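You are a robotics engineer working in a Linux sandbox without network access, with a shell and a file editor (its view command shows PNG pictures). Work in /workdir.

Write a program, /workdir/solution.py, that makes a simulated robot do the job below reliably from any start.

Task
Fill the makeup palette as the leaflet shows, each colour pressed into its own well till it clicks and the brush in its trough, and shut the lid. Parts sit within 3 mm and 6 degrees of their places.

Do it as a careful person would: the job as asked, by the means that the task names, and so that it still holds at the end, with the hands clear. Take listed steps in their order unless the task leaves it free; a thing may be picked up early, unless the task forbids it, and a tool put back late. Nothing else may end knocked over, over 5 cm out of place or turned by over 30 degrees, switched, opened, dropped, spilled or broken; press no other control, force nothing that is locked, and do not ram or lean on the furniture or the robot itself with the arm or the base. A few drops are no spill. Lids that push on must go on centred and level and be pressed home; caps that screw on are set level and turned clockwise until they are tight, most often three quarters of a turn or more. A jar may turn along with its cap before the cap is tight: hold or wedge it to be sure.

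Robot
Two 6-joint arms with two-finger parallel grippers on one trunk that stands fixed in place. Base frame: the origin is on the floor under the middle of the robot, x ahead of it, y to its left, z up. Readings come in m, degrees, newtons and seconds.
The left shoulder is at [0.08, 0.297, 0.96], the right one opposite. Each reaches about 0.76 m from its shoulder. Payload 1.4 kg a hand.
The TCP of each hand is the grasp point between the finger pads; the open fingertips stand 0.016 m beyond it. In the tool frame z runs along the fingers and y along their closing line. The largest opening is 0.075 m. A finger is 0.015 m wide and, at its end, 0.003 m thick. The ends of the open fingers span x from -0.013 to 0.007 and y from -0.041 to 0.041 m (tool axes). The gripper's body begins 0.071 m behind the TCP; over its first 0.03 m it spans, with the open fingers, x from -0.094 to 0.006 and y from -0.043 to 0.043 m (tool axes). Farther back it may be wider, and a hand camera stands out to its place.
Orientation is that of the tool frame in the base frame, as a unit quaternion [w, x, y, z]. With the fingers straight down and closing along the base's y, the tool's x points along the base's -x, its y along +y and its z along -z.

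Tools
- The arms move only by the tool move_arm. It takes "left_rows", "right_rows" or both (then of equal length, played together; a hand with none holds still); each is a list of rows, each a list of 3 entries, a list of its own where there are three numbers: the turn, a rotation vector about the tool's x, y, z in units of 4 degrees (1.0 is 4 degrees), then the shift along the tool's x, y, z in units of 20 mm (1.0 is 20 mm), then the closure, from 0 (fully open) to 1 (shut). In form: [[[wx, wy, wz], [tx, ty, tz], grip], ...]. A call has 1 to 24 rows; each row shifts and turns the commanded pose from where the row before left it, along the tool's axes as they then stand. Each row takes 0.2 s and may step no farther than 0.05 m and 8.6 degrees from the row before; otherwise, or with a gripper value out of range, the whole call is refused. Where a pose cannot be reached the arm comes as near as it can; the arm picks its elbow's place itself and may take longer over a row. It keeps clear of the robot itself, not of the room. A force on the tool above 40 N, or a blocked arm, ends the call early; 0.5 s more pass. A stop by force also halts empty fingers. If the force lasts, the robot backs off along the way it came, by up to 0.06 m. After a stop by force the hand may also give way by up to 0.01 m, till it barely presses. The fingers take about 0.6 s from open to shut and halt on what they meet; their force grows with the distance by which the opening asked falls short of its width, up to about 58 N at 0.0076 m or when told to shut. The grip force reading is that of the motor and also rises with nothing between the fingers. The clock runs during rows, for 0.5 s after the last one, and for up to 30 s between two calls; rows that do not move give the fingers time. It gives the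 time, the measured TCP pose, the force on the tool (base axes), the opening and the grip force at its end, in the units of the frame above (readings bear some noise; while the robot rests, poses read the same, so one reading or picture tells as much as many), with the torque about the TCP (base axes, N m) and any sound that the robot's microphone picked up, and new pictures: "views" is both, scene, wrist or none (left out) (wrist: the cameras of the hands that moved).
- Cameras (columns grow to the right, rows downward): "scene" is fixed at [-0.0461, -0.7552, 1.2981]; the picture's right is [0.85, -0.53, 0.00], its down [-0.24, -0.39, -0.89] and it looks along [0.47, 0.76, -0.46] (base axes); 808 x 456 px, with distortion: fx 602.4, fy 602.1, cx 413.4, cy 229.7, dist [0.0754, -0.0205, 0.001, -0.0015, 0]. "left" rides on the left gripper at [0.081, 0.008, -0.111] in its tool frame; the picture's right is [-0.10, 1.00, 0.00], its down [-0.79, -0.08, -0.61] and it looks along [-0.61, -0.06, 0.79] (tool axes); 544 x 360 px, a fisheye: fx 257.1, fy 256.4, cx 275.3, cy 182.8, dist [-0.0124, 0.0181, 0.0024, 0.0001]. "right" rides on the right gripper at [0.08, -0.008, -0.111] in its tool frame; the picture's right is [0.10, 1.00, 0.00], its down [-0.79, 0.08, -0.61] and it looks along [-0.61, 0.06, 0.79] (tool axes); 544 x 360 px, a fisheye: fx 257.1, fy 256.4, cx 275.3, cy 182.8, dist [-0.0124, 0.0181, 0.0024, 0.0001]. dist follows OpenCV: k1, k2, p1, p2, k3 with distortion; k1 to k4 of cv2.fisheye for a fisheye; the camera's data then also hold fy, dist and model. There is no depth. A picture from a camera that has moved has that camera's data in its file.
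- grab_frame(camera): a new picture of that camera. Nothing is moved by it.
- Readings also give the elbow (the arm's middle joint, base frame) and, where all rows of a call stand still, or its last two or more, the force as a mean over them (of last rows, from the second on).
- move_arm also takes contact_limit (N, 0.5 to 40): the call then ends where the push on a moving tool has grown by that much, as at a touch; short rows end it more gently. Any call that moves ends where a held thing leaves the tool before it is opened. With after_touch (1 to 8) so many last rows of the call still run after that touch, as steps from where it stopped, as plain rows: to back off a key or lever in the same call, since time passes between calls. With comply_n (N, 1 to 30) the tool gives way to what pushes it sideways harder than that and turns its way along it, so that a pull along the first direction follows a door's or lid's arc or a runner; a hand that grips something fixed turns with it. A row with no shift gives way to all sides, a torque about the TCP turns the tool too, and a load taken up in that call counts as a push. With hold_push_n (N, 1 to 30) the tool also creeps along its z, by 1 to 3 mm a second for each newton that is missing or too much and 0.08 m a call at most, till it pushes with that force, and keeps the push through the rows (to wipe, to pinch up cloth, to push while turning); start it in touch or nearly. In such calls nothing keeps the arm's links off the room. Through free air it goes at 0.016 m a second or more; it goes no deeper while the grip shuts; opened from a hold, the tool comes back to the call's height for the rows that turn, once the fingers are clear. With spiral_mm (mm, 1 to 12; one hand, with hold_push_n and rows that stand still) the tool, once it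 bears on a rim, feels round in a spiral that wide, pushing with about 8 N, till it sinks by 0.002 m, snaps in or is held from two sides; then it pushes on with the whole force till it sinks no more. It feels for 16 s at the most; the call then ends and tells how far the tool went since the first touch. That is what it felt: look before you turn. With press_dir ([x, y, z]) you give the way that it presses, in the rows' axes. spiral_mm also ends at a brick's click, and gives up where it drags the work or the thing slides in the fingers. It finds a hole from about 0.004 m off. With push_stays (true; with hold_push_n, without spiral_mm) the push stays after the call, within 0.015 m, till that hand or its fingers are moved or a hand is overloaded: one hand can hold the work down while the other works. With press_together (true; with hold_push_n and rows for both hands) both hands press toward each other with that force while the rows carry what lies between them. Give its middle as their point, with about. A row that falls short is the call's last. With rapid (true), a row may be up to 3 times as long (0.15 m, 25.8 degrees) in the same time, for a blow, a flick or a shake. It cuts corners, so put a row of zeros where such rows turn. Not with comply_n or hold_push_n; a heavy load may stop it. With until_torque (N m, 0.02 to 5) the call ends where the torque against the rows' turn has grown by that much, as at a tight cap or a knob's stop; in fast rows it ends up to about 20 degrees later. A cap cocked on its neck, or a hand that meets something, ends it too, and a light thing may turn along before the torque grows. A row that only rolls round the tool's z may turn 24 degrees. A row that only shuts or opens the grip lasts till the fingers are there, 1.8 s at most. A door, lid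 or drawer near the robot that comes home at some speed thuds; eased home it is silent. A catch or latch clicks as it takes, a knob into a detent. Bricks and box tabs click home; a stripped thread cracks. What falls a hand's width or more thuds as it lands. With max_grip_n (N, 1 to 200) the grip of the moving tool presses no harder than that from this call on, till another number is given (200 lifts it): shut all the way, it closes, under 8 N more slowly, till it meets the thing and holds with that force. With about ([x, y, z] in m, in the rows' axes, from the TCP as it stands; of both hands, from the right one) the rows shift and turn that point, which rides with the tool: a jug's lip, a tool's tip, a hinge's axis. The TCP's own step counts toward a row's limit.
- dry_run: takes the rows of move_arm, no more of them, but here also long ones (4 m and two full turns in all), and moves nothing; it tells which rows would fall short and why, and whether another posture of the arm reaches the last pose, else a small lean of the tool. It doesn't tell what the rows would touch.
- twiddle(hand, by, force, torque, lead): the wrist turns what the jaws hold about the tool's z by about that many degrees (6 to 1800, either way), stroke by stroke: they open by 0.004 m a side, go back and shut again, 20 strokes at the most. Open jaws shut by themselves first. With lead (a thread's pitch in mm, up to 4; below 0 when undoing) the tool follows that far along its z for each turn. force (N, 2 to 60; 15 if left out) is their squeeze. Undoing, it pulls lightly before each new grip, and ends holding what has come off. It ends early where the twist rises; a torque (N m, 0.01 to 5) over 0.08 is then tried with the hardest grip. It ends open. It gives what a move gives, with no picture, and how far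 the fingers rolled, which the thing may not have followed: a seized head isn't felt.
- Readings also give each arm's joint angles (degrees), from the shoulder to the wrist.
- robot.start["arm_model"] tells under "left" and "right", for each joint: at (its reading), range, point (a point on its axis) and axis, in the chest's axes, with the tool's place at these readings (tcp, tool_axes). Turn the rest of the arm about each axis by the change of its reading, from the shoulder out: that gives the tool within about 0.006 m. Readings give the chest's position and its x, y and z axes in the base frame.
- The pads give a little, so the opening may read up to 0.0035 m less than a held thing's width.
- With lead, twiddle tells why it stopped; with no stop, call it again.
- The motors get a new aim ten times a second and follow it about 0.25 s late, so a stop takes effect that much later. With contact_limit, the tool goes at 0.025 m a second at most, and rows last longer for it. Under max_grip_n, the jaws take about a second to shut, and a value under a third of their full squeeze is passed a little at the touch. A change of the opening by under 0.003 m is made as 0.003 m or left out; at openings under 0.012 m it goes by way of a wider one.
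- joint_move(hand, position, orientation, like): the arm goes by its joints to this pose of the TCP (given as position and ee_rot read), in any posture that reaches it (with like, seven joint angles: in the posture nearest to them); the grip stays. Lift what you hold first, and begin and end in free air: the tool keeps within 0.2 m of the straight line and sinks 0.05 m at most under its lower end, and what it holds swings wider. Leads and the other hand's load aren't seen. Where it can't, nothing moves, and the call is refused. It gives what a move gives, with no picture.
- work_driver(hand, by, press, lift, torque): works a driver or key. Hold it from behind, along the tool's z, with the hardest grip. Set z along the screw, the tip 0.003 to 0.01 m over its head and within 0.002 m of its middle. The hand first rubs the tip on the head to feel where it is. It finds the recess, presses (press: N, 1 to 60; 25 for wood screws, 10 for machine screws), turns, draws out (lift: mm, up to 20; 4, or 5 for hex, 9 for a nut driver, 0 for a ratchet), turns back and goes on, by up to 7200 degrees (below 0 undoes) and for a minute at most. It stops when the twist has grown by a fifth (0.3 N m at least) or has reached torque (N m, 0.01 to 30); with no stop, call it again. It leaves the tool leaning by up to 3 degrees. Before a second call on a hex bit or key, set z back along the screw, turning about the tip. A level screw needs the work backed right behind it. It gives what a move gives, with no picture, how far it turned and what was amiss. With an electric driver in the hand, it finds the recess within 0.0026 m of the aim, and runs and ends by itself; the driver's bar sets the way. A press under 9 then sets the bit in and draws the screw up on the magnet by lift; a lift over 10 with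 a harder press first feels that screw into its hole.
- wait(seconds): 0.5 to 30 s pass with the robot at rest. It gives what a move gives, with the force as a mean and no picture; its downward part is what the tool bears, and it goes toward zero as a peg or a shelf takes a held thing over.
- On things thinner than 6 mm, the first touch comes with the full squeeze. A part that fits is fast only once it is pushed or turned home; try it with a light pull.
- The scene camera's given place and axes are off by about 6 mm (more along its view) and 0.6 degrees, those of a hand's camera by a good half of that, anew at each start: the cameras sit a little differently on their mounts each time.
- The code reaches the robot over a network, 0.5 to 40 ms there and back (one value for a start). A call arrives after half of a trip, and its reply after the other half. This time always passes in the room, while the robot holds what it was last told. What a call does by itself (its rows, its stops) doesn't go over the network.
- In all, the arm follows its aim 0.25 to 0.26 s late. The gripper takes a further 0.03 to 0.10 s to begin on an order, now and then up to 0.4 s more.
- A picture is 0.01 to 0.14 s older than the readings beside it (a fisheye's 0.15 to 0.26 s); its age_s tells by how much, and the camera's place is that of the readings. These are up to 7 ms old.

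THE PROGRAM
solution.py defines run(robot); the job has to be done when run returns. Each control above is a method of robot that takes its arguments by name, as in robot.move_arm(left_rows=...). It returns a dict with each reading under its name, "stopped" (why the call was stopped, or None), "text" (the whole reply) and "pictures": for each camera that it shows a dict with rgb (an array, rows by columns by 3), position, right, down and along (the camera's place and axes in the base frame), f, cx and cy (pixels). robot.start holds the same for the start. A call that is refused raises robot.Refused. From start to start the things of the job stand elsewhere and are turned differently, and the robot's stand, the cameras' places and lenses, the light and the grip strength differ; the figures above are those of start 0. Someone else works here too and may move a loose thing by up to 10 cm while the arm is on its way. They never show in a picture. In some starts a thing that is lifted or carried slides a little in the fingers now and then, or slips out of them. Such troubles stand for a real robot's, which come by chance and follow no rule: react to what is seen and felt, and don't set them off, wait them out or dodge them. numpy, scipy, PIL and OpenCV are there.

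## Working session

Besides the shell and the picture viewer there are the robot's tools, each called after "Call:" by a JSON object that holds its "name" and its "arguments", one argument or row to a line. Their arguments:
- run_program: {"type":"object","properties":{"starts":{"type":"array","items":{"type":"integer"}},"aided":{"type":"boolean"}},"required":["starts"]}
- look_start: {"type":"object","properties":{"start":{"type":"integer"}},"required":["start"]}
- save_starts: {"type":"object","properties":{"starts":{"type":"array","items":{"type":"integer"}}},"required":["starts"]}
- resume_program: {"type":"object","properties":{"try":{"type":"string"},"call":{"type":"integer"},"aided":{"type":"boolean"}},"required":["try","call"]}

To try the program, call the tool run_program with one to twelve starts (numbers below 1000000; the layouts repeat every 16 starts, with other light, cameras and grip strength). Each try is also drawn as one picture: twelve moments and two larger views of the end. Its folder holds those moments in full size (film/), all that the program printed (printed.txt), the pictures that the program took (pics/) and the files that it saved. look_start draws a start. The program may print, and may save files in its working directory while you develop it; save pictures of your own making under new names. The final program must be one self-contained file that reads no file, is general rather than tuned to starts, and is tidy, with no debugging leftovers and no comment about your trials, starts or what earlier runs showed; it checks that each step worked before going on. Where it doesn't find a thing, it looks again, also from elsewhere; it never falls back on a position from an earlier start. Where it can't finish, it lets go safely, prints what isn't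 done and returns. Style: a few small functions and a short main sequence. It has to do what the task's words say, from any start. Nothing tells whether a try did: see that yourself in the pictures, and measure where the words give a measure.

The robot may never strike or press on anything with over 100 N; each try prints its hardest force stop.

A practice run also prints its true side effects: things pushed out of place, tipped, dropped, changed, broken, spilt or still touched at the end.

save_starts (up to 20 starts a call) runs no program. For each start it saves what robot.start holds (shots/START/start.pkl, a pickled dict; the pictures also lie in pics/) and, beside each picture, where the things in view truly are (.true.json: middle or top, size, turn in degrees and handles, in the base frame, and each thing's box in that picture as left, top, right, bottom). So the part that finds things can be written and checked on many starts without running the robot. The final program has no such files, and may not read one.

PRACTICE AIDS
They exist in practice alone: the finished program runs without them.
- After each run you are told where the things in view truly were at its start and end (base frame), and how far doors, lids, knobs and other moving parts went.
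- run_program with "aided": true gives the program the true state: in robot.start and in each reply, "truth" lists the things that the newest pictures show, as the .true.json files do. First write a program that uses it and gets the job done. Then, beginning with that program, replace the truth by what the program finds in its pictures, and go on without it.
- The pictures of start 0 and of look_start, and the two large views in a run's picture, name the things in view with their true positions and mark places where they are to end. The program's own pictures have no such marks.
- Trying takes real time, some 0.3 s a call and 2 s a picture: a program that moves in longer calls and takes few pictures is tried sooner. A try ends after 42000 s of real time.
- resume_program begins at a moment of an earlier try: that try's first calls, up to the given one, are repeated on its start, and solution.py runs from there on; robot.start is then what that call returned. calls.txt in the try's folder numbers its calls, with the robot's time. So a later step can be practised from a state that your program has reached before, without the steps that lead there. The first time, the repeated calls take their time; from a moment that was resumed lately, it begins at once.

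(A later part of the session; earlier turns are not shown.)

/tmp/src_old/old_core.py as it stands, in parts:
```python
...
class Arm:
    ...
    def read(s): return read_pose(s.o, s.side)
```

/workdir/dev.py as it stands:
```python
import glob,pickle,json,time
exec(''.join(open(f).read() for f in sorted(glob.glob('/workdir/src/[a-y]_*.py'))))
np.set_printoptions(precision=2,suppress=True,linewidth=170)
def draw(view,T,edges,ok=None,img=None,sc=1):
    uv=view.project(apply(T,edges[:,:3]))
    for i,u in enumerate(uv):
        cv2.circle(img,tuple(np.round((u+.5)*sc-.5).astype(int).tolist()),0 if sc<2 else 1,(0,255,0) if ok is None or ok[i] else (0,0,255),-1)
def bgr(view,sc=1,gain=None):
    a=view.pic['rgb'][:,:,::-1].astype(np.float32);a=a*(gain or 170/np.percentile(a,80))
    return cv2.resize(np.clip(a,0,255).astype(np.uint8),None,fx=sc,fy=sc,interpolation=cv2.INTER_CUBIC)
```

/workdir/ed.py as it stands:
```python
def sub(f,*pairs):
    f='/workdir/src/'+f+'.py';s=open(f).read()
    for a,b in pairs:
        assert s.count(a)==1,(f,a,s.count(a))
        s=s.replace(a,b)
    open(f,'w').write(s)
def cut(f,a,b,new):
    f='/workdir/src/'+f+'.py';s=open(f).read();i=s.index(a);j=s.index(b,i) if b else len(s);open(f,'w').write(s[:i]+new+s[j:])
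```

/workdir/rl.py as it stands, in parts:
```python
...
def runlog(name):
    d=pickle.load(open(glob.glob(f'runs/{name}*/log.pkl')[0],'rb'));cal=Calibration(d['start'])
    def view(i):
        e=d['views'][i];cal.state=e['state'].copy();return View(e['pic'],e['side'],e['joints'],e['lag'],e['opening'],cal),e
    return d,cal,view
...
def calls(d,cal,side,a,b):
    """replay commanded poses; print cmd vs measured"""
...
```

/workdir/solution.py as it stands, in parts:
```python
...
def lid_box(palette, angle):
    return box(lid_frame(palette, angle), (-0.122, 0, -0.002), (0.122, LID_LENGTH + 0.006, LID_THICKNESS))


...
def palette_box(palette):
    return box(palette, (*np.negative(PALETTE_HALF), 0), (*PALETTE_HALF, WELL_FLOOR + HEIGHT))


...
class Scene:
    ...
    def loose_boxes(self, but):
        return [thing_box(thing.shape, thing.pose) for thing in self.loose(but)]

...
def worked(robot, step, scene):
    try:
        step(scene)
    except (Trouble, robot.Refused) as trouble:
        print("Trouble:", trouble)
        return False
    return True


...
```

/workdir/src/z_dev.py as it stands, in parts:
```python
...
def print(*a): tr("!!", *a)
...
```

```bash
cd /workdir; export OMP_NUM_THREADS=1 OPENBLAS_NUM_THREADS=1; cat > ta.py <<'E'
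from rl import *
d,cal,view=runlog('035_start237')
np.set_printoptions(precision=1,suppress=True,linewidth=200)
calls(d,cal,'right',33,49)
for i in range(35,48): print(i,d['log'][i]['o']['right_grasp_force'],d['log'][i]['o'].get('heard'),end='; ')
print(d['log'][45]['o']['stopped'])
E
python ta.py; grep -n -E "fill|ease_in|Trouble|check_load|press_home|lies_in|rescue|notice_on|drag|  touch" runs/035_start237/trace.txt | awk '$2>380 && $2<490 || $2>860 && $2<1080' | cut -c1-140 | grep -v " touch" | head -70
```

```text
33 2 p [599.2 -99.9 765.8] cmd-meas [ -2.2  -2.5 -14.7] dq [-0.1  1.5  0.2 -0.9  0.   0.4] F [-2.5 -2.1  3.4] op 43.0
34 3 p [ 599.7 -101.2  765.6] cmd-meas [ -3.5  -3.  -18.8] dq [-0.2  1.8  0.6 -1.3  0.1  0.3] F [2.2 1.7 5.5] op 43.0
35 1 p [ 600.3 -101.8  765.6] cmd-meas [ -4.   -2.6 -18.8] dq [-0.1  1.8  0.6 -1.2  0.2  0.4] F [-3.3 -0.5  5.6] op 14.4
36 5 p [582.6 -99.2 765. ] cmd-meas [-51.5   0.3 -27.1] dq [ 1.3  1.1  2.3  7.1  2.3 -0.1] F [12.1  1.2  2.6] op 14.4
37 2 p [585.5 -98.8 766.5] cmd-meas [-3.1 -2.7 -3.8] dq [-0.1  0.2  0.4  0.3 -0.2  0.3] F [7.5 4.6 0.8] op 14.4
38 1 p [ 586.  -100.9  766.2] cmd-meas [-3.3 -1.6 -3.6] dq [-0.   0.2  0.1  0.5  0.1  0.3] F [4.1 2.  0.7] op 26.5
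39 1 p [ 585.7 -101.3  765.2] cmd-meas [-22.1  -8.1 -31.2] dq [ 0.1  2.4  1.4  1.4 -0.2 -0. ] F [6.8 2.4 6.1] op 26.3
40 1 p [ 585.3 -100.9  764.7] cmd-meas [-21.7  -8.6 -30.7] dq [ 0.1  2.5  1.2  1.7 -0.5 -0.2] F [2.8 1.1 6.7] op 14.4
41 5 p [550.6 -93.1 764.4] cmd-meas [-58.5  -3.3 -29.1] dq [1.2 1.4 2.5 8.  3.3 0.1] F [7.1 0.3 2.8] op 14.4
42 2 p [553.7 -92.3 765.6] cmd-meas [-3.4 -2.9 -3.3] dq [-0.1  0.1  0.3  0.5 -0.3 -0.2] F [-6.2 -2.2  0.8] op 14.4
43 1 p [553.8 -92.1 765.9] cmd-meas [-3.6 -2.9 -3.6] dq [-0.1  0.2  0.2  0.6 -0.1 -0.2] F [-1.7 -0.5  0.4] op 26.5
44 1 p [553.8 -93.8 764.8] cmd-meas [-22.1  -6.9 -28.3] dq [0.2 2.4 1.2 1.6 0.2 0.3] F [3.3 0.2 6.2] op 26.5
45 1 p [554.1 -92.5 766.1] cmd-meas [0. 0. 0.] dq [0. 0. 0. 0. 0. 0.] F [-0.5  0.   0.4] op 14.4
46 1 p [554.3 -93.1 766. ] cmd-meas [-0.2  0.2 -0.2] dq [ 0.   0.1 -0.2  0.2  0.  -0. ] F [2.5 1.4 0.7] op 26.8
47 6 p [552.6 -93.3 811.7] cmd-meas [ 4.4  1.6 13.6] dq [-0.  -1.2 -0.7  0.6 -0.   0. ] F [-0.5 -0.9 -3. ] op 26.8
48 5 p [552.5 -94.6 846.3] cmd-meas [ 2.6  1.6 14.9] dq [ 0.  -1.4 -0.5  0.6  0.  -0. ] F [-0.5  0.  -3.1] op 26.8
35 49.5 None; 36 49.9 None; 37 50.1 None; 38 0.1 None; 39 0.0 None; 40 50.2 None; 41 49.9 None; 42 50.3 None; 43 0.1 None; 44 0.1 None; 45 49.9 None; 46 0.5 None; 47 0.1 None; stopped in row 1 (right hand): the force on the tool passed its limit at 40 N (the readings are from after the stop); the commanded pose is now the measured one
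197: 396.6 258   check_load -> True x,y,z [ 0.7 -0.  12.6] tilt 1.16
200: 401.4 262   ease_in (-1, 1)
203: 410.2 269   ease_in -> True [ 2.4  2.9 -3.2 -0.3  0.5  0.3] F 3.80
204: 415.0 273 press_home 2
211: 436.8 287 fill 3 0.23 left 26.00
229: 464.5 305   check_load -> False x,y,z [-1.5  0.  11.7] tilt 0.66
232: 469.5 309   ease_in (-1, -1)
235: 479.2 317   ease_in -> False [-1.1  0.5 -1.3 -0.7 -0.6  0.4] F 6.70
238: 482.9 321   check_load -> True x,y,z [-2.7  0.1 12.4] tilt 1.59
241: 486.6 324   ease_in (-1, 1)
440: 867.7 599 fill 6 0.64 left 26.00
458: 895.2 618   check_load -> True x,y,z [ 2.4  0.2 13.7] tilt 1.05
461: 902.5 624   ease_in (-1, 1)
465: 912.0 632   ease_in -> True [ 1.2  1.1 -2.  -0.6  0.5  0.3] F 8.30
466: 916.4 636 fill 7 0.03 left 19.00
483: 935.6 650   check_load -> True x,y,z [ 4.1  0.4 12.3] tilt 0.82
486: 939.3 653   ease_in (-1, 1)
489: 948.0 660   ease_in -> True [ 2.5  2.3 -4.5 -0.9  0.6  0.6] F 2.80
490: 952.8 664 press_home 7
498: 970.2 680 fill 8 1.01 right 33.00
516: 998.8 696   check_load -> True x,y,z [-0.8 -0.3 14. ] tilt 1.09
618:1219.9 868 !! Trouble: the fingers are at the wrong height
619:1221.5 869 fill 11 0.01 left 12.00
636:1247.1 889   check_load -> True x,y,z [ 5.2  0.4 15.1] tilt 1.71
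639:1251.2 892   ease_in (1, -1)
642:1261.1 900   ease_in -> False [-2.3  5.1  0.1  0.4  0.1  1.1] F 6.40
645:1264.7 904   check_load -> True x,y,z [ 5.   0.4 15.2] tilt 1.25
648:1267.4 906   ease_in (-1, -1)
651:1278.1 915   ease_in -> False [-2.9  2.9 -0.3 -0.5 -0.1  0.8] F 7.20
654:1281.6 919   check_load -> True x,y,z [ 4.7  0.4 15.5] tilt 1.33
657:1285.5 922   ease_in (-1, 1)
660:1295.2 930   ease_in -> False [ 0.6  5.3  1.5 -0.5 -1.1  0.9] F 7.00
663:1299.0 934   check_load -> True x,y,z [ 4.6  0.4 15.6] tilt 0.84
666:1305.2 939   ease_in (1, -1)
669:1314.9 947   ease_in -> False [-4.2  1.2 -0.2 -0.5  0.5  1. ] F 6.20
670:1316.8 949 !! Trouble: the thing doesn't go into its well
674:1320.5 952  check_load -> True x,y,z [ 3.9  0.4 16. ] tilt 1.04
677:1326.9 958 fill 11 0.23 right 26.00
695:1355.3 976   check_load -> True x,y,z [-3.8 -0.2 12.9] tilt 0.46
698:1360.6 980   ease_in (-1, 1)
701:1372.6 990   ease_in -> True [-0.4  2.2 -4.7 -0.1 -1.2  0.2] F 4.90
702:1375.9 993 press_home 11
729:1431.9 1034  check_load -> True x,y,z [ 4.5  0.5 15.8] tilt 1.72
732:1441.0 1042 fill 12 0.11 right 5.00
749:1470.3 1062   check_load -> True x,y,z [ 2.6  0.3 12.8] tilt 0.80
752:1476.7 1067   ease_in (-1, -1)
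755:1487.6 1076   ease_in -> True [-1.  -1.9 -5.6  0.9  0.4 -0.2] F 1.20
756:1490.4 1079 press_home 12
```

```bash
cd /workdir; export OMP_NUM_THREADS=1 OPENBLAS_NUM_THREADS=1; cat > /tmp/e.py <<'E'
from ed import *
sub('n_main',('except (Trouble, robot.Refused) as trouble:','except (Trouble, ValueError, robot.Refused) as trouble:'))
sub('f_room',('''[lid_box(palette, self.lid), palette_box(palette)] + \\
            self.loose_boxes(but)''','''[lid_box(palette, self.lid), palette_box(palette)] + self.loose_boxes(but)'''))
E
python /tmp/e.py; cat build.sh; ./build.sh; python lint.py; cp -r src old/src_036; grep -n -i -E "truth|pickle|open\(|trial|debug|todo\b.*#|start [0-9]|layout|print\(" solution.py; grep -n "#" solution.py | grep -v "# -----" ; sed -n 72,105p src/h_see.py; cat src/i_leaflet.py; python -c "import ast;ast.parse(open('solution.py').read())"; md5sum solution.py
```

```text
#!/bin/bash
# usage: build.sh [dev]   (dev adds the logging harness)
cd /workdir; cat src/[a-y]_*.py ${1:+src/z_dev.py} > solution.py; python3 -m py_compile solution.py
unused: {'well_rim', 'hold'}
unused attrs: set()
long lines: [] lines 2219
2204:        print("Trouble:", trouble)
2219:    print("Not done: " + ", ".join(undone) if undone else "The palette is filled and shut.")
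323:# Each thing's frame lies in the middle of its underside. The palette's x runs toward the trough, its y toward the hinge.
827:# A cost is near 0 for an easy pose, near 1 for an awkward one and infinite for one that can't be had.
875:    as_read = clearance(*arm_spheres(side, q[able][near], opening), ROBOT_BASE)  # the robot's own guard goes by this
1288:# The palettes printed on it, each as middle and two half sides; the last is the view from above.
1305:LEGIBLE = {4: 0.6, 6: 0.85, 7: 1}  # how clearly these printed palettes show all the colours
1350:LEEWAY = {"square": 1, "round": 1, "brush": 2}  # a brush's place along its length is the least sure
1351:HAZE = 0.28  # how far the lid's pane draws a colour toward the table's
2212:    steps_left = [8] + [40] * len(WELLS)  # by the number of open wells
    """The best fit of the palette to the darkest patch of its size."""
    top = Map(view, TABLE + PALETTE_TOP, 0.004, view.open)
    grey = top.rgb.mean(2)
    dark = np.clip((0.5 - grey / np.percentile(view.grey[view.open], 75)) * 8, -1, 1) * top.valid
    found = []
    for yaw in rad(np.arange(0, 180, 6)):
        x, y = top.local(0.17, yaw)
        outside = np.maximum(np.abs(x) - PALETTE_HALF[0], np.abs(y) - PALETTE_HALF[1])
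        score = correlate(dark, (outside < 0) - 1.5 * ((outside >= 0) & (outside < 0.02)))
        found.append((score.max(), *top.points.reshape(-1, 3)[score.argmax(), :2], yaw))
    _, x, y, yaw = max(found)
    fits = [fit_palette(view, lying(x, y, yaw + flip), empty, view.open, kind)
            for flip in (0, np.pi) for kind in ("level", "wide")]
    return max(fits, key=lambda fit: fit.matched.sum())


def locate_palette(views, calibration, empty):
    """Find the palette anywhere, and let each view of it refine the calibration."""
    fits = sorted((search_palette(view, empty) for view in views), key=lambda fit: -fit.matched.sum() * fit.quality)
    if not fits[0].good:
        return False
    calibration.palette_moved(fits[0].pose, 0.1)
    for fit in fits:
        if not (fit.good and calibration.see_palette(fit)):
            fit.view.place(calibration)
            fit = fit_palette(fit.view, calibration.palette(), empty, fit.view.open, "wide")
            if fit.good:
                calibration.see_palette(fit)
    for view in views:
        view.place(calibration)
    return True



# ---------------------------------------------------------------- reading the leaflet

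# The palettes printed on it, each as middle and two half sides; the last is the view from above.
PRINTS = np.array([[(x, y), (0.0376, -0.0044), (0.0034, 0.0204)] for x, y in
                   ((-0.1526, 0.023), (-0.0524, 0.023), (0.0478, 0.023), (0.148, 0.023), (-0.1546, -0.1104))] +
                  [[(x, -0.076), (0.042, -0.0052), (0.004, 0.0236)] for x in (-0.0506, 0.0494)] +
                  [[(0.15, -0.082), (0.0454, 0), (0, 0.0272)]])


def printed(points):
    """Points given in half sides of a palette, on each of the printed ones."""
    P = np.insert(np.asarray(points, float), 0, 1, axis=-1) @ PRINTS
    return np.insert(P, 2, 0, axis=-1)


PRINT_EDGES = np.array([np.vstack([edge(a, b, np.cross(b - a, UP), 8) for a, b in zip(P, np.roll(P, -1, 0))])
                        for P in printed([(-1, -1), (1, -1), (1, 1), (-1, 1)])])
PRINTED_PANS = np.concatenate([printed(np.divide(WELLS[:12], PALETTE_HALF) * (1, 0.95) + (0, 0.045))[:-1],
                               printed(np.divide(WELLS[:12], PALETTE_HALF))[-1:]])
LEGIBLE = {4: 0.6, 6: 0.85, 7: 1}  # how clearly these printed palettes show all the colours


def print_contrast(view, poses):
    """How much darker than the paper around them the printed palettes are, for each pose of the leaflet."""
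    points = printed([(-0.6, 0), (0, 0), (0.6, 0), (-1.25, 0), (1.25, 0), (-0.5, -1.55), (0.5, -1.55), (0, 1.7)])
    uv = view.project(apply(poses, points.reshape(-1, 3))).reshape(len(poses), len(PRINTS), -1, 2)
    grey = sample(cv2.GaussianBlur(view.grey, (0, 0), 2), uv)
    contrast = 1 - grey[..., :3].max(-1) / (np.sort(grey[..., 3:])[..., :2].mean(-1) + 5)
    return (contrast.clip(-0.1, 0.3) * within(view.open, uv).all(-1)).sum(1)


def fit_leaflet(view, start, prints, spread, reaches):
    return Fit(view, view.grey, view.open, lambda eye, reach: prints.reshape(-1, 9), start, spread, reaches)


def locate_leaflet(views):
    poses = np.array([standing(x, y, rad(yaw)) for x in np.arange(0.4, 0.8, 0.016)
                      for y in np.arange(-0.4, 0.45, 0.02) for yaw in range(-114, -65, 8)])
    start = poses[sum(print_contrast(view, poses) for view in views).argmax()]
    fits = [fit_leaflet(view, start, PRINT_EDGES, [0.015] * 3 + [0.02, 0.06, 0.04], (12, 8, 5, 3, 2)) for view in views]
    fits = [fit for fit in fits if fit.quality > 0.6 and fit.matched.sum() > 50]
    if fits:
        places = [(*apply(fit.pose, LEAFLET_FOOT).mean(0)[:2], heading(fit.pose)) for fit in fits]
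        return standing(*np.median(places, 0))


def read_leaflet(view, scene):
    """Clarity, and the pans' colours against their mean and spread, for each print that the view shows past the lid."""
    mask = view.clear_of([lid_box(scene.palette, scene.lid)])
    whole = fit_leaflet(view, scene.leaflet, PRINT_EDGES, [0.01] * 3 + [0.02, 0.04, 0.03], (12, 8, 5, 3))
    for n, legible in LEGIBLE.items():
        fit = fit_leaflet(view, whole.pose, PRINT_EDGES[n], [0.002] * 3 + [0.005] * 3, (3, 2))
        uv = view.project(apply(fit.pose, PRINTED_PANS[n][:, None] + circle(0.0016, 0, 6)[:, :3]))
        rim = view.project(apply(fit.pose, PRINT_EDGES[n][:, :3]))
        if fit.matched.sum() >= 22 and within(mask, uv).all() and within(mask, rim).mean() > 0.8:
            colours, size = sample(view.rgb, uv).mean(1), np.linalg.norm(uv[:, :3] - uv[:, 3:], axis=-1).min()
            yield legible * size, (colours - colours.mean(0)) / colours.std(0)


1b8a9039753f9b50327bedb8e77dfc2d  solution.py
```

Call:
{"name": "run_program", "arguments": {
  "starts": [304,305,306,307,308,309,310,311]
}}

```text
start 304: the program ran to its end; ended at 817 s after 606 calls; force stops 0; side effects: none; picture: runs/036_start304/film.png
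truly, at the start (base frame, m): makeup palette middle [0.466, 0.014, 0.746], turned -89.0 degrees; palette brush middle [0.523, -0.289, 0.746], turned -85.0 degrees; eye shadow pan middle [0.306, 0.136, 0.746], turned 91.0 degrees; eye shadow pan middle [0.356, -0.075, 0.746], turned -134.0 degrees; eye shadow pan middle [0.364, 0.197, 0.746], turned 163.0 degrees; eye shadow pan middle [0.454, 0.21, 0.746], turned 171.0 degrees; eye shadow pan middle [0.331, 0.384, 0.746], turned 87.0 degrees; eye shadow pan middle [0.447, 0.315, 0.746], turned 110.0 degrees; eye shadow pan middle [0.396, 0.249, 0.746], turned -3.0 degrees; eye shadow pan middle [0.477, 0.415, 0.746], turned 37.0 degrees; blush pan middle [0.401, -0.203, 0.746], turned -2.0 degrees; blush pan middle [0.349, 0.042, 0.746], turned -143.0 degrees; blush pan middle [0.394, -0.29, 0.746], turned -48.0 degrees; blush pan middle [0.569, -0.188, 0.746], turned -78.0 degrees; palette lid middle [0.585, 0.017, 0.814], turned to 118.0 degrees (shut 0.0, open 118.0); palette leaflet middle [0.66, 0.339, 0.873], turned -89.0 degrees
truly, at the end (base frame, m): makeup palette middle [0.405, 0.008, 0.746], turned -73.0 degrees; palette brush middle [0.435, -0.081, 0.752], turned 16.0 degrees; eye shadow pan middle [0.421, 0.109, 0.753], turned -163.0 degrees; eye shadow pan middle [0.434, 0.065, 0.753], turned -72.0 degrees; eye shadow pan middle [0.448, 0.021, 0.753], turned -163.0 degrees; eye shadow pan middle [0.461, -0.022, 0.753], turned -162.0 degrees; eye shadow pan middle [0.379, 0.096, 0.753], turned 107.0 degrees; eye shadow pan middle [0.392, 0.053, 0.753], turned 107.0 degrees; eye shadow pan middle [0.406, 0.009, 0.753], turned 108.0 degrees; eye shadow pan middle [0.419, -0.035, 0.753], turned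 17.0 degrees; blush pan middle [0.336, 0.083, 0.752], turned 22.0 degrees; blush pan middle [0.349, 0.039, 0.752], turned -126.0 degrees; blush pan middle [0.363, -0.005, 0.752], turned -30.0 degrees; blush pan middle [0.376, -0.049, 0.752], turned -57.0 degrees; door lever middle [0.139, 0.622, 1.021], turned to -0.0 degrees (shut 0.0, open 40.0); palette lid middle [0.404, 0.008, 0.762], turned to -0.0 degrees (shut 0.0, open 118.0)
truly, parts that move: palette lid turns from 0 (shut) to 118 (open) degrees: 118 at the start, -0 to 118 on the way, -0 at the end; door lever turns from 0 (shut) to 40 (open) degrees: -0 at the start, -0 to -0 on the way, -0 at the end
Trouble: the thing has moved
The palette is filled and shut.

start 305: the program ran to its end; ended at 900 s after 675 calls; force stops 0; side effects: none; picture: runs/036_start305/film.png
truly, at the start (base frame, m): makeup palette middle [0.382, -0.094, 0.746], turned -82.0 degrees; palette brush middle [0.384, -0.295, 0.746], turned 83.0 degrees; eye shadow pan middle [0.188, 0.051, 0.746], turned -146.0 degrees; eye shadow pan middle [0.29, 0.209, 0.746], turned -13.0 degrees; eye shadow pan middle [0.437, 0.076, 0.746], turned -123.0 degrees; eye shadow pan middle [0.369, 0.214, 0.746], turned 131.0 degrees; eye shadow pan middle [0.421, 0.13, 0.746], turned 168.0 degrees; eye shadow pan middle [0.269, 0.102, 0.746], turned -109.0 degrees; eye shadow pan middle [0.259, 0.011, 0.746], turned 41.0 degrees; eye shadow pan middle [0.371, 0.297, 0.746], turned -142.0 degrees; blush pan middle [0.189, -0.195, 0.746], turned 90.0 degrees; blush pan middle [0.219, -0.403, 0.746], turned 53.0 degrees; blush pan middle [0.289, -0.275, 0.746], turned 38.0 degrees; blush pan middle [0.456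, -0.366, 0.746], turned -174.0 degrees; palette leaflet middle [0.584, 0.255, 0.873], turned -90.0 degrees; palette lid middle [0.5, -0.078, 0.814], turned to 118.0 degrees (shut 0.0, open 118.0)
truly, at the end (base frame, m): makeup palette middle [0.379, -0.092, 0.746], turned -82.0 degrees; palette brush middle [0.392, -0.185, 0.752], turned 9.0 degrees; eye shadow pan middle [0.41, 0.006, 0.753], turned -82.0 degrees; eye shadow pan middle [0.417, -0.039, 0.753], turned 98.0 degrees; eye shadow pan middle [0.423, -0.085, 0.753], turned -82.0 degrees; eye shadow pan middle [0.43, -0.13, 0.753], turned 8.0 degrees; eye shadow pan middle [0.366, 0.0, 0.753], turned -81.0 degrees; eye shadow pan middle [0.373, -0.046, 0.753], turned 8.0 degrees; eye shadow pan middle [0.38, -0.091, 0.753], turned 99.0 degrees; eye shadow pan middle [0.387, -0.137, 0.753], turned 98.0 degrees; blush pan middle [0.322, -0.007, 0.752], turned 100.0 degrees; blush pan middle [0.329, -0.053, 0.752], turned 15.0 degrees; blush pan middle [0.335, -0.098, 0.752], turned -21.0 degrees; blush pan middle [0.342, -0.144, 0.752], turned -177.0 degrees; door lever middle [0.039, 0.522, 1.021], turned to -0.0 degrees (shut 0.0, open 40.0); palette lid middle [0.378, -0.092, 0.762], turned to -0.0 degrees (shut 0.0, open 118.0)
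truly, parts that move: palette lid turns from 0 (shut) to 118 (open) degrees: 118 at the start, -0 to 118 on the way, -0 at the end; door lever turns from 0 (shut) to 40 (open) degrees: -0 at the start, -0 to -0 on the way, -0 at the end
Trouble: the thing has moved
Trouble: right hand out of reach, approached as far as the arm can
Trouble: right hand out of reach, approached as far as the arm can
Trouble: right hand out of reach, approached as far as the arm can
Trouble: right hand out of reach, approached as far as the arm can
Trouble: right hand out of reach, approached as far as the arm can
Trouble: right hand out of reach, approached as far as the arm can
Trouble: right hand out of reach, approached as far as the arm can
Trouble: right hand out of reach, approached as far as the arm can
Trouble: right hand out of reach, approached as far as the arm can
Trouble: right hand out of reach, approached as far as the arm can
Trouble: right hand out of reach, approached as far as the arm can
Trouble: right hand out of reach, approached as far as the arm can
Trouble: right hand out of reach, approached as far as the arm can
Trouble: it found no way there; nothing moved
The palette is filled and shut.

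start 306: the program ran to its end; ended at 919 s after 681 calls; force stops 0; side effects: none; picture: runs/036_start306/film.png
truly, at the start (base frame, m): makeup palette middle [0.489, -0.01, 0.746], turned -87.0 degrees; palette brush middle [0.517, -0.23, 0.746], turned 0.0 degrees; eye shadow pan middle [0.371, 0.144, 0.746], turned -110.0 degrees; eye shadow pan middle [0.448, 0.363, 0.746], turned 83.0 degrees; eye shadow pan middle [0.401, 0.275, 0.746], turned -14.0 degrees; eye shadow pan middle [0.31, 0.322, 0.746], turned -109.0 degrees; eye shadow pan middle [0.372, -0.088, 0.746], turned 104.0 degrees; eye shadow pan middle [0.346, 0.217, 0.746], turned 142.0 degrees; eye shadow pan middle [0.456, 0.212, 0.746], turned 163.0 degrees; eye shadow pan middle [0.296, 0.158, 0.746], turned -144.0 degrees; blush pan middle [0.384, -0.211, 0.746], turned 3.0 degrees; blush pan middle [0.427, -0.268, 0.746], turned -96.0 degrees; blush pan middle [0.312, -0.141, 0.746], turned 90.0 degrees; blush pan middle [0.376, 0.046, 0.746], turned 1.0 degrees; palette lid middle [0.608, -0.005, 0.814], turned to 118.0 degrees (shut 0.0, open 118.0); palette leaflet middle [0.644, 0.345, 0.873], turned -88.0 degrees
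truly, at the end (base frame, m): makeup palette middle [0.446, -0.008, 0.746], turned -107.0 degrees; palette brush middle [0.417, -0.098, 0.752], turned -17.0 degrees; eye shadow pan middle [0.516, 0.066, 0.753], turned -107.0 degrees; eye shadow pan middle [0.503, 0.023, 0.753], turned -17.0 degrees; eye shadow pan middle [0.489, -0.021, 0.753], turned -107.0 degrees; eye shadow pan middle [0.476, -0.065, 0.753], turned 163.0 degrees; eye shadow pan middle [0.474, 0.079, 0.753], turned 72.0 degrees; eye shadow pan middle [0.461, 0.035, 0.753], turned 72.0 degrees; eye shadow pan middle [0.447, -0.008, 0.753], turned 72.0 degrees; eye shadow pan middle [0.434, -0.052, 0.753], turned -107.0 degrees; blush pan middle [0.431, 0.093, 0.752], turned 50.0 degrees; blush pan middle [0.418, 0.049, 0.752], turned -68.0 degrees; blush pan middle [0.404, 0.005, 0.752], turned 27.0 degrees; blush pan middle [0.391, -0.039, 0.752], turned 0.0 degrees; palette lid middle [0.446, -0.008, 0.762], turned to -0.0 degrees (shut 0.0, open 118.0); palette leaflet middle [0.644, 0.345, 0.873], turned -88.0 degrees
truly, parts that move: palette lid turns from 0 (shut) to 118 (open) degrees: 118 at the start, -0 to 118 on the way, -0 at the end; door lever turns from 0 (shut) to 40 (open) degrees: -0 at the start, -0 to -0 on the way, -0 at the end
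Trouble: the thing has moved
Trouble: the thing doesn't go into its well
Trouble: the thing has moved
The palette is filled and shut.

start 307: the program ran to its end; ended at 858 s after 628 calls; force stops 0; side effects: none; picture: runs/036_start307/film.png
truly, at the start (base frame, m): makeup palette middle [0.471, -0.118, 0.746], turned 170.0 degrees; palette brush middle [0.384, -0.299, 0.746], turned -77.0 degrees; eye shadow pan middle [0.327, 0.009, 0.746], turned 92.0 degrees; eye shadow pan middle [0.269, 0.14, 0.746], turned 69.0 degrees; eye shadow pan middle [0.506, 0.009, 0.746], turned -55.0 degrees; eye shadow pan middle [0.434, 0.03, 0.746], turned 16.0 degrees; eye shadow pan middle [0.446, 0.099, 0.746], turned -102.0 degrees; eye shadow pan middle [0.393, 0.141, 0.746], turned -167.0 degrees; eye shadow pan middle [0.402, 0.25, 0.746], turned -29.0 degrees; eye shadow pan middle [0.263, 0.27, 0.746], turned -29.0 degrees; blush pan middle [0.271, 0.01, 0.746], turned 35.0 degrees; blush pan middle [0.298, -0.08, 0.746], turned -109.0 degrees; blush pan middle [0.274, -0.16, 0.746], turned -63.0 degrees; blush pan middle [0.309, -0.339, 0.746], turned -9.0 degrees; palette lid middle [0.451, -0.235, 0.814], turned to 118.0 degrees (shut 0.0, open 118.0); palette leaflet middle [0.63, 0.305, 0.873], turned -89.0 degrees
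truly, at the end (base frame, m): makeup palette middle [0.414, -0.011, 0.746], turned 167.0 degrees; palette brush middle [0.323, 0.012, 0.752], turned -103.0 degrees; eye shadow pan middle [0.494, -0.075, 0.753], turned 77.0 degrees; eye shadow pan middle [0.449, -0.065, 0.753], turned -13.0 degrees; eye shadow pan middle [0.404, -0.054, 0.753], turned -104.0 degrees; eye shadow pan middle [0.359, -0.044, 0.753], turned -13.0 degrees; eye shadow pan middle [0.504, -0.032, 0.753], turned 167.0 degrees; eye shadow pan middle [0.459, -0.022, 0.753], turned 167.0 degrees; eye shadow pan middle [0.414, -0.012, 0.753], turned -104.0 degrees; eye shadow pan middle [0.369, -0.001, 0.753], turned -103.0 degrees; blush pan middle [0.514, 0.012, 0.752], turned -18.0 degrees; blush pan middle [0.469, 0.022, 0.752], turned -77.0 degrees; blush pan middle [0.424, 0.032, 0.752], turned 150.0 degrees; blush pan middle [0.379, 0.043, 0.752], turned -2.0 degrees; door lever middle [0.089, 0.572, 1.021], turned to -0.0 degrees (shut 0.0, open 40.0); palette lid middle [0.414, -0.01, 0.762], turned to -0.0 degrees (shut 0.0, open 118.0)
truly, parts that move: palette lid turns from 0 (shut) to 118 (open) degrees: 118 at the start, -0 to 118 on the way, -0 at the end; door lever turns from 0 (shut) to 40 (open) degrees: -0 at the start, -0 to -0 on the way, -0 at the end
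The palette is filled and shut.

start 308: the program ran to its end; ended at 881 s after 632 calls; force stops 0; side effects: none; picture: runs/036_start308/film.png
truly, at the start (base frame, m): makeup palette middle [0.375, -0.043, 0.746], turned -90.0 degrees; palette brush middle [0.52, -0.158, 0.746], turned 115.0 degrees; eye shadow pan middle [0.235, 0.01, 0.746], turned -170.0 degrees; eye shadow pan middle [0.268, -0.201, 0.746], turned -78.0 degrees; eye shadow pan middle [0.297, 0.209, 0.746], turned -54.0 degrees; eye shadow pan middle [0.246, 0.282, 0.746], turned 21.0 degrees; eye shadow pan middle [0.235, 0.109, 0.746], turned -165.0 degrees; eye shadow pan middle [0.399, 0.216, 0.746], turned 72.0 degrees; eye shadow pan middle [0.195, -0.074, 0.746], turned 78.0 degrees; eye shadow pan middle [0.223, 0.17, 0.746], turned -152.0 degrees; blush pan middle [0.373, -0.266, 0.746], turned -119.0 degrees; blush pan middle [0.526, -0.382, 0.746], turned 24.0 degrees; blush pan middle [0.278, -0.323, 0.746], turned -105.0 degrees; blush pan middle [0.354, -0.444, 0.746], turned -25.0 degrees; palette lid middle [0.494, -0.042, 0.814], turned to 118.0 degrees (shut 0.0, open 118.0); palette leaflet middle [0.584, 0.255, 0.873], turned -90.0 degrees
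truly, at the end (base frame, m): makeup palette middle [0.372, 0.03, 0.746], turned -74.0 degrees; palette brush middle [0.396, -0.061, 0.752], turned 16.0 degrees; eye shadow pan middle [0.391, 0.131, 0.753], turned -75.0 degrees; eye shadow pan middle [0.403, 0.087, 0.753], turned -164.0 degrees; eye shadow pan middle [0.416, 0.042, 0.753], turned 15.0 degrees; eye shadow pan middle [0.428, -0.002, 0.753], turned 105.0 degrees; eye shadow pan middle [0.349, 0.119, 0.753], turned -75.0 degrees; eye shadow pan middle [0.361, 0.075, 0.753], turned 16.0 degrees; eye shadow pan middle [0.373, 0.031, 0.753], turned -75.0 degrees; eye shadow pan middle [0.386, -0.014, 0.753], turned -164.0 degrees; blush pan middle [0.305, 0.107, 0.752], turned -59.0 degrees; blush pan middle [0.318, 0.063, 0.752], turned 40.0 degrees; blush pan middle [0.33, 0.019, 0.752], turned 46.0 degrees; blush pan middle [0.342, -0.026, 0.752], turned 12.0 degrees; palette leaflet middle [0.584, 0.255, 0.873], turned -90.0 degrees; palette lid middle [0.372, 0.03, 0.762], turned to -0.0 degrees (shut 0.0, open 118.0)
truly, parts that move: palette lid turns from 0 (shut) to 118 (open) degrees: 118 at the start, -0 to 118 on the way, -0 at the end; door lever turns from 0 (shut) to 40 (open) degrees: -0 at the start, -0 to -0 on the way, -0 at the end
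The palette is filled and shut.

start 309: the program ran to its end; ended at 1663 s after 1102 calls; force stops 0; side effects: none; picture: runs/036_start309/film.png
truly, at the start (base frame, m): makeup palette middle [0.638, -0.053, 0.746], turned 71.0 degrees; palette brush middle [0.676, -0.26, 0.746], turned -151.0 degrees; eye shadow pan middle [0.518, 0.138, 0.746], turned -134.0 degrees; eye shadow pan middle [0.49, 0.279, 0.746], turned -163.0 degrees; eye shadow pan middle [0.622, 0.38, 0.746], turned 137.0 degrees; eye shadow pan middle [0.448, 0.123, 0.746], turned -91.0 degrees; eye shadow pan middle [0.567, 0.258, 0.746], turned -109.0 degrees; eye shadow pan middle [0.521, 0.443, 0.746], turned -137.0 degrees; eye shadow pan middle [0.437, 0.366, 0.746], turned -155.0 degrees; eye shadow pan middle [0.573, 0.313, 0.746], turned -87.0 degrees; blush pan middle [0.464, 0.035, 0.746], turned -19.0 degrees; blush pan middle [0.411, -0.157, 0.746], turned 63.0 degrees; blush pan middle [0.539, -0.354, 0.746], turned -25.0 degrees; blush pan middle [0.483, -0.268, 0.746], turned 171.0 degrees; door lever middle [0.239, 0.622, 1.021], turned to -0.0 degrees (shut 0.0, open 40.0); door middle [-0.05, 0.622, 0.999], turned to -0.0 degrees (shut 0.0, open 100.0)
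truly, at the end (base frame, m): makeup palette middle [0.54, -0.185, 0.746], turned -41.0 degrees; palette brush middle [0.61, -0.248, 0.752], turned 48.0 degrees; eye shadow pan middle [0.501, -0.09, 0.753], turned 138.0 degrees; eye shadow pan middle [0.536, -0.121, 0.753], turned 138.0 degrees; eye shadow pan middle [0.57, -0.151, 0.753], turned 48.0 degrees; eye shadow pan middle [0.605, -0.181, 0.753], turned -131.0 degrees; eye shadow pan middle [0.472, -0.123, 0.753], turned 139.0 degrees; eye shadow pan middle [0.506, -0.154, 0.753], turned 139.0 degrees; eye shadow pan middle [0.541, -0.184, 0.753], turned -131.0 degrees; eye shadow pan middle [0.576, -0.214, 0.753], turned 139.0 degrees; blush pan middle [0.442, -0.157, 0.752], turned 73.0 degrees; blush pan middle [0.477, -0.187, 0.752], turned 8.0 degrees; blush pan middle [0.511, -0.218, 0.752], turned 26.0 degrees; blush pan middle [0.546, -0.248, 0.752], turned 175.0 degrees; door lever middle [0.239, 0.622, 1.021], turned to -0.0 degrees (shut 0.0, open 40.0); palette lid middle [0.54, -0.185, 0.762], turned to -0.0 degrees (shut 0.0, open 118.0)
truly, parts that move: door lever turns from 0 (shut) to 40 (open) degrees: -0 at the start, -0 to -0 on the way, -0 at the end; door turns from 0 (shut) to 100 (open) degrees: -0 at the start, -0 to -0 on the way, -0 at the end; palette lid turns from 0 (shut) to 118 (open) degrees: 118 at the start, -0 to 118 on the way, -0 at the end
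Trouble: there is no room for the palette
Trouble: there is no room for the palette
Trouble: stopped in row 5 (right hand): the held thing left the tool; the commanded pose is now the measured one
Trouble: the fingers are at the wrong height
Trouble: a finger has landed on something
Trouble: the thing has moved
Trouble: the fingers are at the wrong height
Trouble: the fingers are at the wrong height
Trouble: the fingers are at the wrong height
Trouble: the palette has moved
The palette is filled and shut.

start 310: the program ran to its end; ended at 915 s after 679 calls; force stops 0; side effects: none; picture: runs/036_start310/film.png
truly, at the start (base frame, m): makeup palette middle [0.513, -0.05, 0.746], turned -93.0 degrees; palette brush middle [0.441, -0.214, 0.746], turned -2.0 degrees; eye shadow pan middle [0.44, 0.155, 0.746], turned 167.0 degrees; eye shadow pan middle [0.372, 0.128, 0.746], turned -37.0 degrees; eye shadow pan middle [0.507, 0.253, 0.746], turned 1.0 degrees; eye shadow pan middle [0.482, 0.348, 0.746], turned -8.0 degrees; eye shadow pan middle [0.567, 0.138, 0.746], turned 130.0 degrees; eye shadow pan middle [0.512, 0.115, 0.746], turned 151.0 degrees; eye shadow pan middle [0.349, 0.185, 0.746], turned 36.0 degrees; eye shadow pan middle [0.371, 0.03, 0.746], turned 102.0 degrees; blush pan middle [0.382, -0.267, 0.746], turned -156.0 degrees; blush pan middle [0.378, -0.129, 0.746], turned 42.0 degrees; blush pan middle [0.733, -0.218, 0.746], turned 116.0 degrees; blush pan middle [0.619, -0.21, 0.746], turned 21.0 degrees; door lever middle [0.189, 0.572, 1.021], turned to -0.0 degrees (shut 0.0, open 40.0); door middle [-0.1, 0.572, 0.999], turned to 0.0 degrees (shut 0.0, open 100.0)
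truly, at the end (base frame, m): makeup palette middle [0.455, -0.019, 0.746], turned -67.0 degrees; palette brush middle [0.491, -0.106, 0.752], turned 23.0 degrees; eye shadow pan middle [0.46, 0.083, 0.753], turned -157.0 degrees; eye shadow pan middle [0.478, 0.041, 0.753], turned 23.0 degrees; eye shadow pan middle [0.496, -0.001, 0.753], turned -67.0 degrees; eye shadow pan middle [0.514, -0.044, 0.753], turned 23.0 degrees; eye shadow pan middle [0.419, 0.066, 0.753], turned 113.0 degrees; eye shadow pan middle [0.438, 0.024, 0.753], turned 113.0 degrees; eye shadow pan middle [0.456, -0.019, 0.753], turned 23.0 degrees; eye shadow pan middle [0.474, -0.061, 0.753], turned 113.0 degrees; blush pan middle [0.378, 0.048, 0.752], turned -176.0 degrees; blush pan middle [0.396, 0.006, 0.752], turned 44.0 degrees; blush pan middle [0.414, -0.036, 0.752], turned -173.0 degrees; blush pan middle [0.432, -0.079, 0.752], turned 50.0 degrees; palette lid middle [0.454, -0.019, 0.762], turned to -0.0 degrees (shut 0.0, open 118.0); door middle [-0.1, 0.572, 0.999], turned to 0.0 degrees (shut 0.0, open 100.0)
truly, parts that move: door lever turns from 0 (shut) to 40 (open) degrees: -0 at the start, -0 to -0 on the way, -0 at the end; door turns from 0 (shut) to 100 (open) degrees: 0 at the start, 0 to 0 on the way, 0 at the end; palette lid turns from 0 (shut) to 118 (open) degrees: 118 at the start, -0 to 118 on the way, -0 at the end
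Trouble: the grip has missed
Trouble: the thing has moved
The palette is filled and shut.

start 311: the program ran to its end; ended at 982 s after 727 calls; force stops 0; side effects: none; picture: runs/036_start311/film.png
truly, at the start (base frame, m): makeup palette middle [0.578, -0.129, 0.746], turned -93.0 degrees; palette brush middle [0.493, -0.335, 0.746], turned -162.0 degrees; eye shadow pan middle [0.451, 0.215, 0.746], turned -31.0 degrees; eye shadow pan middle [0.464, -0.119, 0.746], turned 171.0 degrees; eye shadow pan middle [0.572, 0.15, 0.746], turned 142.0 degrees; eye shadow pan middle [0.534, 0.236, 0.746], turned -37.0 degrees; eye shadow pan middle [0.429, -0.173, 0.746], turned -83.0 degrees; eye shadow pan middle [0.409, -0.273, 0.746], turned -73.0 degrees; eye shadow pan middle [0.514, 0.09, 0.746], turned 68.0 degrees; eye shadow pan middle [0.45, -0.03, 0.746], turned -51.0 degrees; blush pan middle [0.417, -0.429, 0.746], turned -132.0 degrees; blush pan middle [0.717, -0.373, 0.746], turned 126.0 degrees; blush pan middle [0.462, -0.264, 0.746], turned -169.0 degrees; blush pan middle [0.615, -0.323, 0.746], turned -11.0 degrees; palette lid middle [0.697, -0.134, 0.814], turned to 118.0 degrees (shut 0.0, open 118.0)
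truly, at the end (base frame, m): makeup palette middle [0.521, -0.18, 0.746], turned -47.0 degrees; palette brush middle [0.584, -0.25, 0.752], turned 42.0 degrees; eye shadow pan middle [0.491, -0.082, 0.753], turned -137.0 degrees; eye shadow pan middle [0.523, -0.115, 0.753], turned -137.0 degrees; eye shadow pan middle [0.554, -0.149, 0.753], turned -137.0 degrees; eye shadow pan middle [0.585, -0.183, 0.753], turned -47.0 degrees; eye shadow pan middle [0.459, -0.111, 0.753], turned -47.0 degrees; eye shadow pan middle [0.49, -0.145, 0.753], turned -47.0 degrees; eye shadow pan middle [0.522, -0.179, 0.753], turned 43.0 degrees; eye shadow pan middle [0.553, -0.213, 0.753], turned -47.0 degrees; blush pan middle [0.426, -0.142, 0.752], turned -89.0 degrees; blush pan middle [0.457, -0.176, 0.752], turned 166.0 degrees; blush pan middle [0.488, -0.21, 0.752], turned -175.0 degrees; blush pan middle [0.52, -0.243, 0.752], turned 33.0 degrees; door middle [-0.05, 0.472, 0.999], turned to 0.0 degrees (shut 0.0, open 100.0); palette lid middle [0.52, -0.18, 0.762], turned to -0.0 degrees (shut 0.0, open 118.0)
truly, parts that move: palette lid turns from 0 (shut) to 118 (open) degrees: 118 at the start, -0 to 118 on the way, -0 at the end; door turns from 0 (shut) to 100 (open) degrees: 0 at the start, 0 to 0 on the way, 0 at the end; door lever turns from 0 (shut) to 40 (open) degrees: -0 at the start, -0 to -0 on the way, -0 at the end
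Trouble: the thing has moved
The palette is filled and shut.
```

```bash
cd /workdir && md5sum solution.py && ls runs | tail -12 && cat runs/036_start305/printed.txt && wc -l runs/036_start305/calls.txt
```

```text
1b8a9039753f9b50327bedb8e77dfc2d  solution.py
035_start231
035_start234
035_start237
035_start239
036_start304
036_start305
036_start306
036_start307
036_start308
036_start309
036_start310
036_start311
Trouble: the thing has moved
Trouble: right hand out of reach, approached as far as the arm can
Trouble: right hand out of reach, approached as far as the arm can
Trouble: right hand out of reach, approached as far as the arm can
Trouble: right hand out of reach, approached as far as the arm can
Trouble: right hand out of reach, approached as far as the arm can
Trouble: right hand out of reach, approached as far as the arm can
Trouble: right hand out of reach, approached as far as the arm can
Trouble: right hand out of reach, approached as far as the arm can
Trouble: right hand out of reach, approached as far as the arm can
Trouble: right hand out of reach, approached as far as the arm can
Trouble: right hand out of reach, approached as far as the arm can
Trouble: right hand out of reach, approached as far as the arm can
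Trouble: right hand out of reach, approached as far as the arm can
Trouble: it found no way there; nothing moved
The palette is filled and shut.
674 runs/036_start305/calls.txt
```

```bash
cd /workdir && cut -c1-200 runs/036_start305/calls.txt | head -220
```

```text
1 1.6 s move_arm
2 3.3 s move_arm
3 4.0 s move_arm
4 5.2 s move_arm
5 5.9 s move_arm
6 8.1 s move_arm
7 8.8 s move_arm
8 11.2 s move_arm
9 11.9 s move_arm
10 14.1 s move_arm
11 14.8 s move_arm
12 16.6 s move_arm
13 17.4 s move_arm
14 20.4 s move_arm
15 21.1 s move_arm
16 22.2 s move_arm
17 22.9 s move_arm
18 25.1 s move_arm
19 25.9 s move_arm
20 28.2 s move_arm
21 29.0 s move_arm
22 31.1 s move_arm
23 31.9 s move_arm
24 33.9 s move_arm
25 34.6 s move_arm
26 48.3 s move_arm
27 50.7 s move_arm
28 51.5 s move_arm
29 54.0 s move_arm
30 57.5 s move_arm
31 58.3 s move_arm
32 60.4 s move_arm
33 61.6 s move_arm
34 62.7 s move_arm
35 64.0 s move_arm
36 65.4 s move_arm
37 66.1 s move_arm
38 67.2 s move_arm
39 67.9 s move_arm
40 69.4 s move_arm
41 70.5 s move_arm
42 75.4 s move_arm
43 76.2 s move_arm
44 77.6 s move_arm
45 78.7 s move_arm
46 79.6 s move_arm
47 80.4 s move_arm
48 81.3 s move_arm
49 82.4 s move_arm
50 84.0 s move_arm
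51 84.9 s move_arm
52 88.5 s move_arm
53 89.2 s move_arm
54 91.4 s move_arm
55 92.5 s move_arm
56 93.6 s move_arm
57 94.5 s move_arm
58 95.3 s move_arm
59 96.2 s move_arm
60 97.0 s move_arm
61 97.7 s move_arm
62 99.2 s move_arm
63 100.3 s move_arm
64 102.7 s move_arm
65 103.4 s move_arm
66 105.0 s move_arm
67 106.1 s move_arm
68 107.0 s move_arm
69 108.1 s move_arm
70 109.4 s move_arm
71 110.2 s move_arm
72 111.3 s move_arm
73 112.9 s move_arm
74 115.0 s move_arm
75 115.7 s move_arm
76 116.7 s move_arm
77 117.8 s move_arm
78 119.7 s move_arm
79 120.7 s move_arm
80 121.6 s move_arm
81 122.4 s move_arm
82 123.6 s move_arm
83 124.5 s move_arm
84 125.5 s move_arm
85 126.5 s move_arm
86 127.4 s move_arm
87 128.3 s move_arm
88 129.6 s move_arm
89 131.0 s move_arm
90 134.6 s move_arm
91 135.7 s move_arm
92 139.4 s move_arm
93 140.2 s move_arm
94 142.4 s move_arm
95 143.6 s move_arm
96 144.7 s move_arm
97 145.4 s move_arm
98 146.4 s move_arm
99 147.9 s move_arm
100 149.1 s move_arm
101 154.0 s move_arm
102 154.7 s move_arm
103 156.3 s move_arm
104 157.4 s move_arm
105 158.4 s move_arm
106 159.3 s move_arm
107 160.6 s move_arm
108 161.3 s move_arm
109 162.5 s move_arm
110 164.0 s move_arm
111 166.2 s move_arm
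112 166.9 s move_arm
113 167.8 s move_arm
114 168.9 s move_arm
115 170.7 s move_arm
116 171.8 s move_arm
117 172.8 s move_arm
118 173.6 s move_arm
119 174.7 s move_arm
120 175.6 s move_arm
121 176.6 s move_arm
122 177.5 s move_arm
123 178.4 s move_arm
124 179.8 s move_arm
125 180.9 s move_arm
126 182.1 s move_arm
127 185.6 s move_arm
128 186.3 s move_arm
129 188.4 s move_arm
130 189.6 s move_arm
131 190.7 s move_arm
132 191.6 s move_arm
133 192.3 s move_arm
134 193.3 s move_arm
135 194.2 s move_arm
136 196.0 s move_arm
137 197.1 s move_arm
138 201.4 s move_arm
139 202.2 s move_arm
140 203.7 s move_arm
141 204.8 s move_arm
142 205.8 s move_arm
143 206.7 s move_arm
144 207.8 s move_arm
145 209.2 s move_arm
146 209.9 s move_arm
147 210.6 s move_arm
148 211.8 s move_arm
149 213.3 s move_arm
150 215.4 s move_arm
151 216.2 s move_arm
152 217.1 s move_arm
153 218.2 s move_arm
154 220.3 s move_arm
155 222.0 s move_arm
156 222.7 s move_arm
157 223.4 s move_arm
158 224.2 s move_arm
159 225.3 s move_arm
160 226.4 s move_arm
161 227.4 s move_arm
162 228.3 s move_arm
163 229.2 s move_arm
164 230.3 s move_arm
165 231.6 s move_arm
166 232.9 s move_arm
167 234.1 s move_arm
168 237.8 s move_arm
169 238.5 s move_arm
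170 241.0 s move_arm
171 242.1 s move_arm
172 243.2 s move_arm
173 244.2 s move_arm
174 244.9 s move_arm
175 246.1 s move_arm
176 247.9 s move_arm
177 249.0 s move_arm
178 254.5 s move_arm
179 255.2 s move_arm
180 257.0 s move_arm
181 258.0 s move_arm
182 258.9 s move_arm
183 259.8 s move_arm
184 260.9 s move_arm
185 262.1 s move_arm
186 263.4 s move_arm
187 264.3 s move_arm
188 265.8 s move_arm
189 266.5 s move_arm
190 267.2 s move_arm
191 268.4 s move_arm
192 269.5 s move_arm
193 271.0 s move_arm
194 273.2 s move_arm
195 274.1 s move_arm
196 275.0 s move_arm
197 276.1 s move_arm
198 277.1 s move_arm
199 277.8 s move_arm
200 279.4 s move_arm
201 280.4 s move_arm
202 281.3 s move_arm
203 282.4 s move_arm
204 283.7 s move_arm
205 284.5 s move_arm
206 285.2 s move_arm
207 286.3 s move_arm
208 287.3 s move_arm
209 288.9 s move_arm
210 291.0 s move_arm
211 291.8 s move_arm
212 292.7 s move_arm
213 293.8 s move_arm
214 299.1 s move_arm
215 299.8 s move_arm
216 302.8 s move_arm
217 303.7 s move_arm
218 304.4 s move_arm
219 305.6 s move_arm
220 306.5 s move_arm
```

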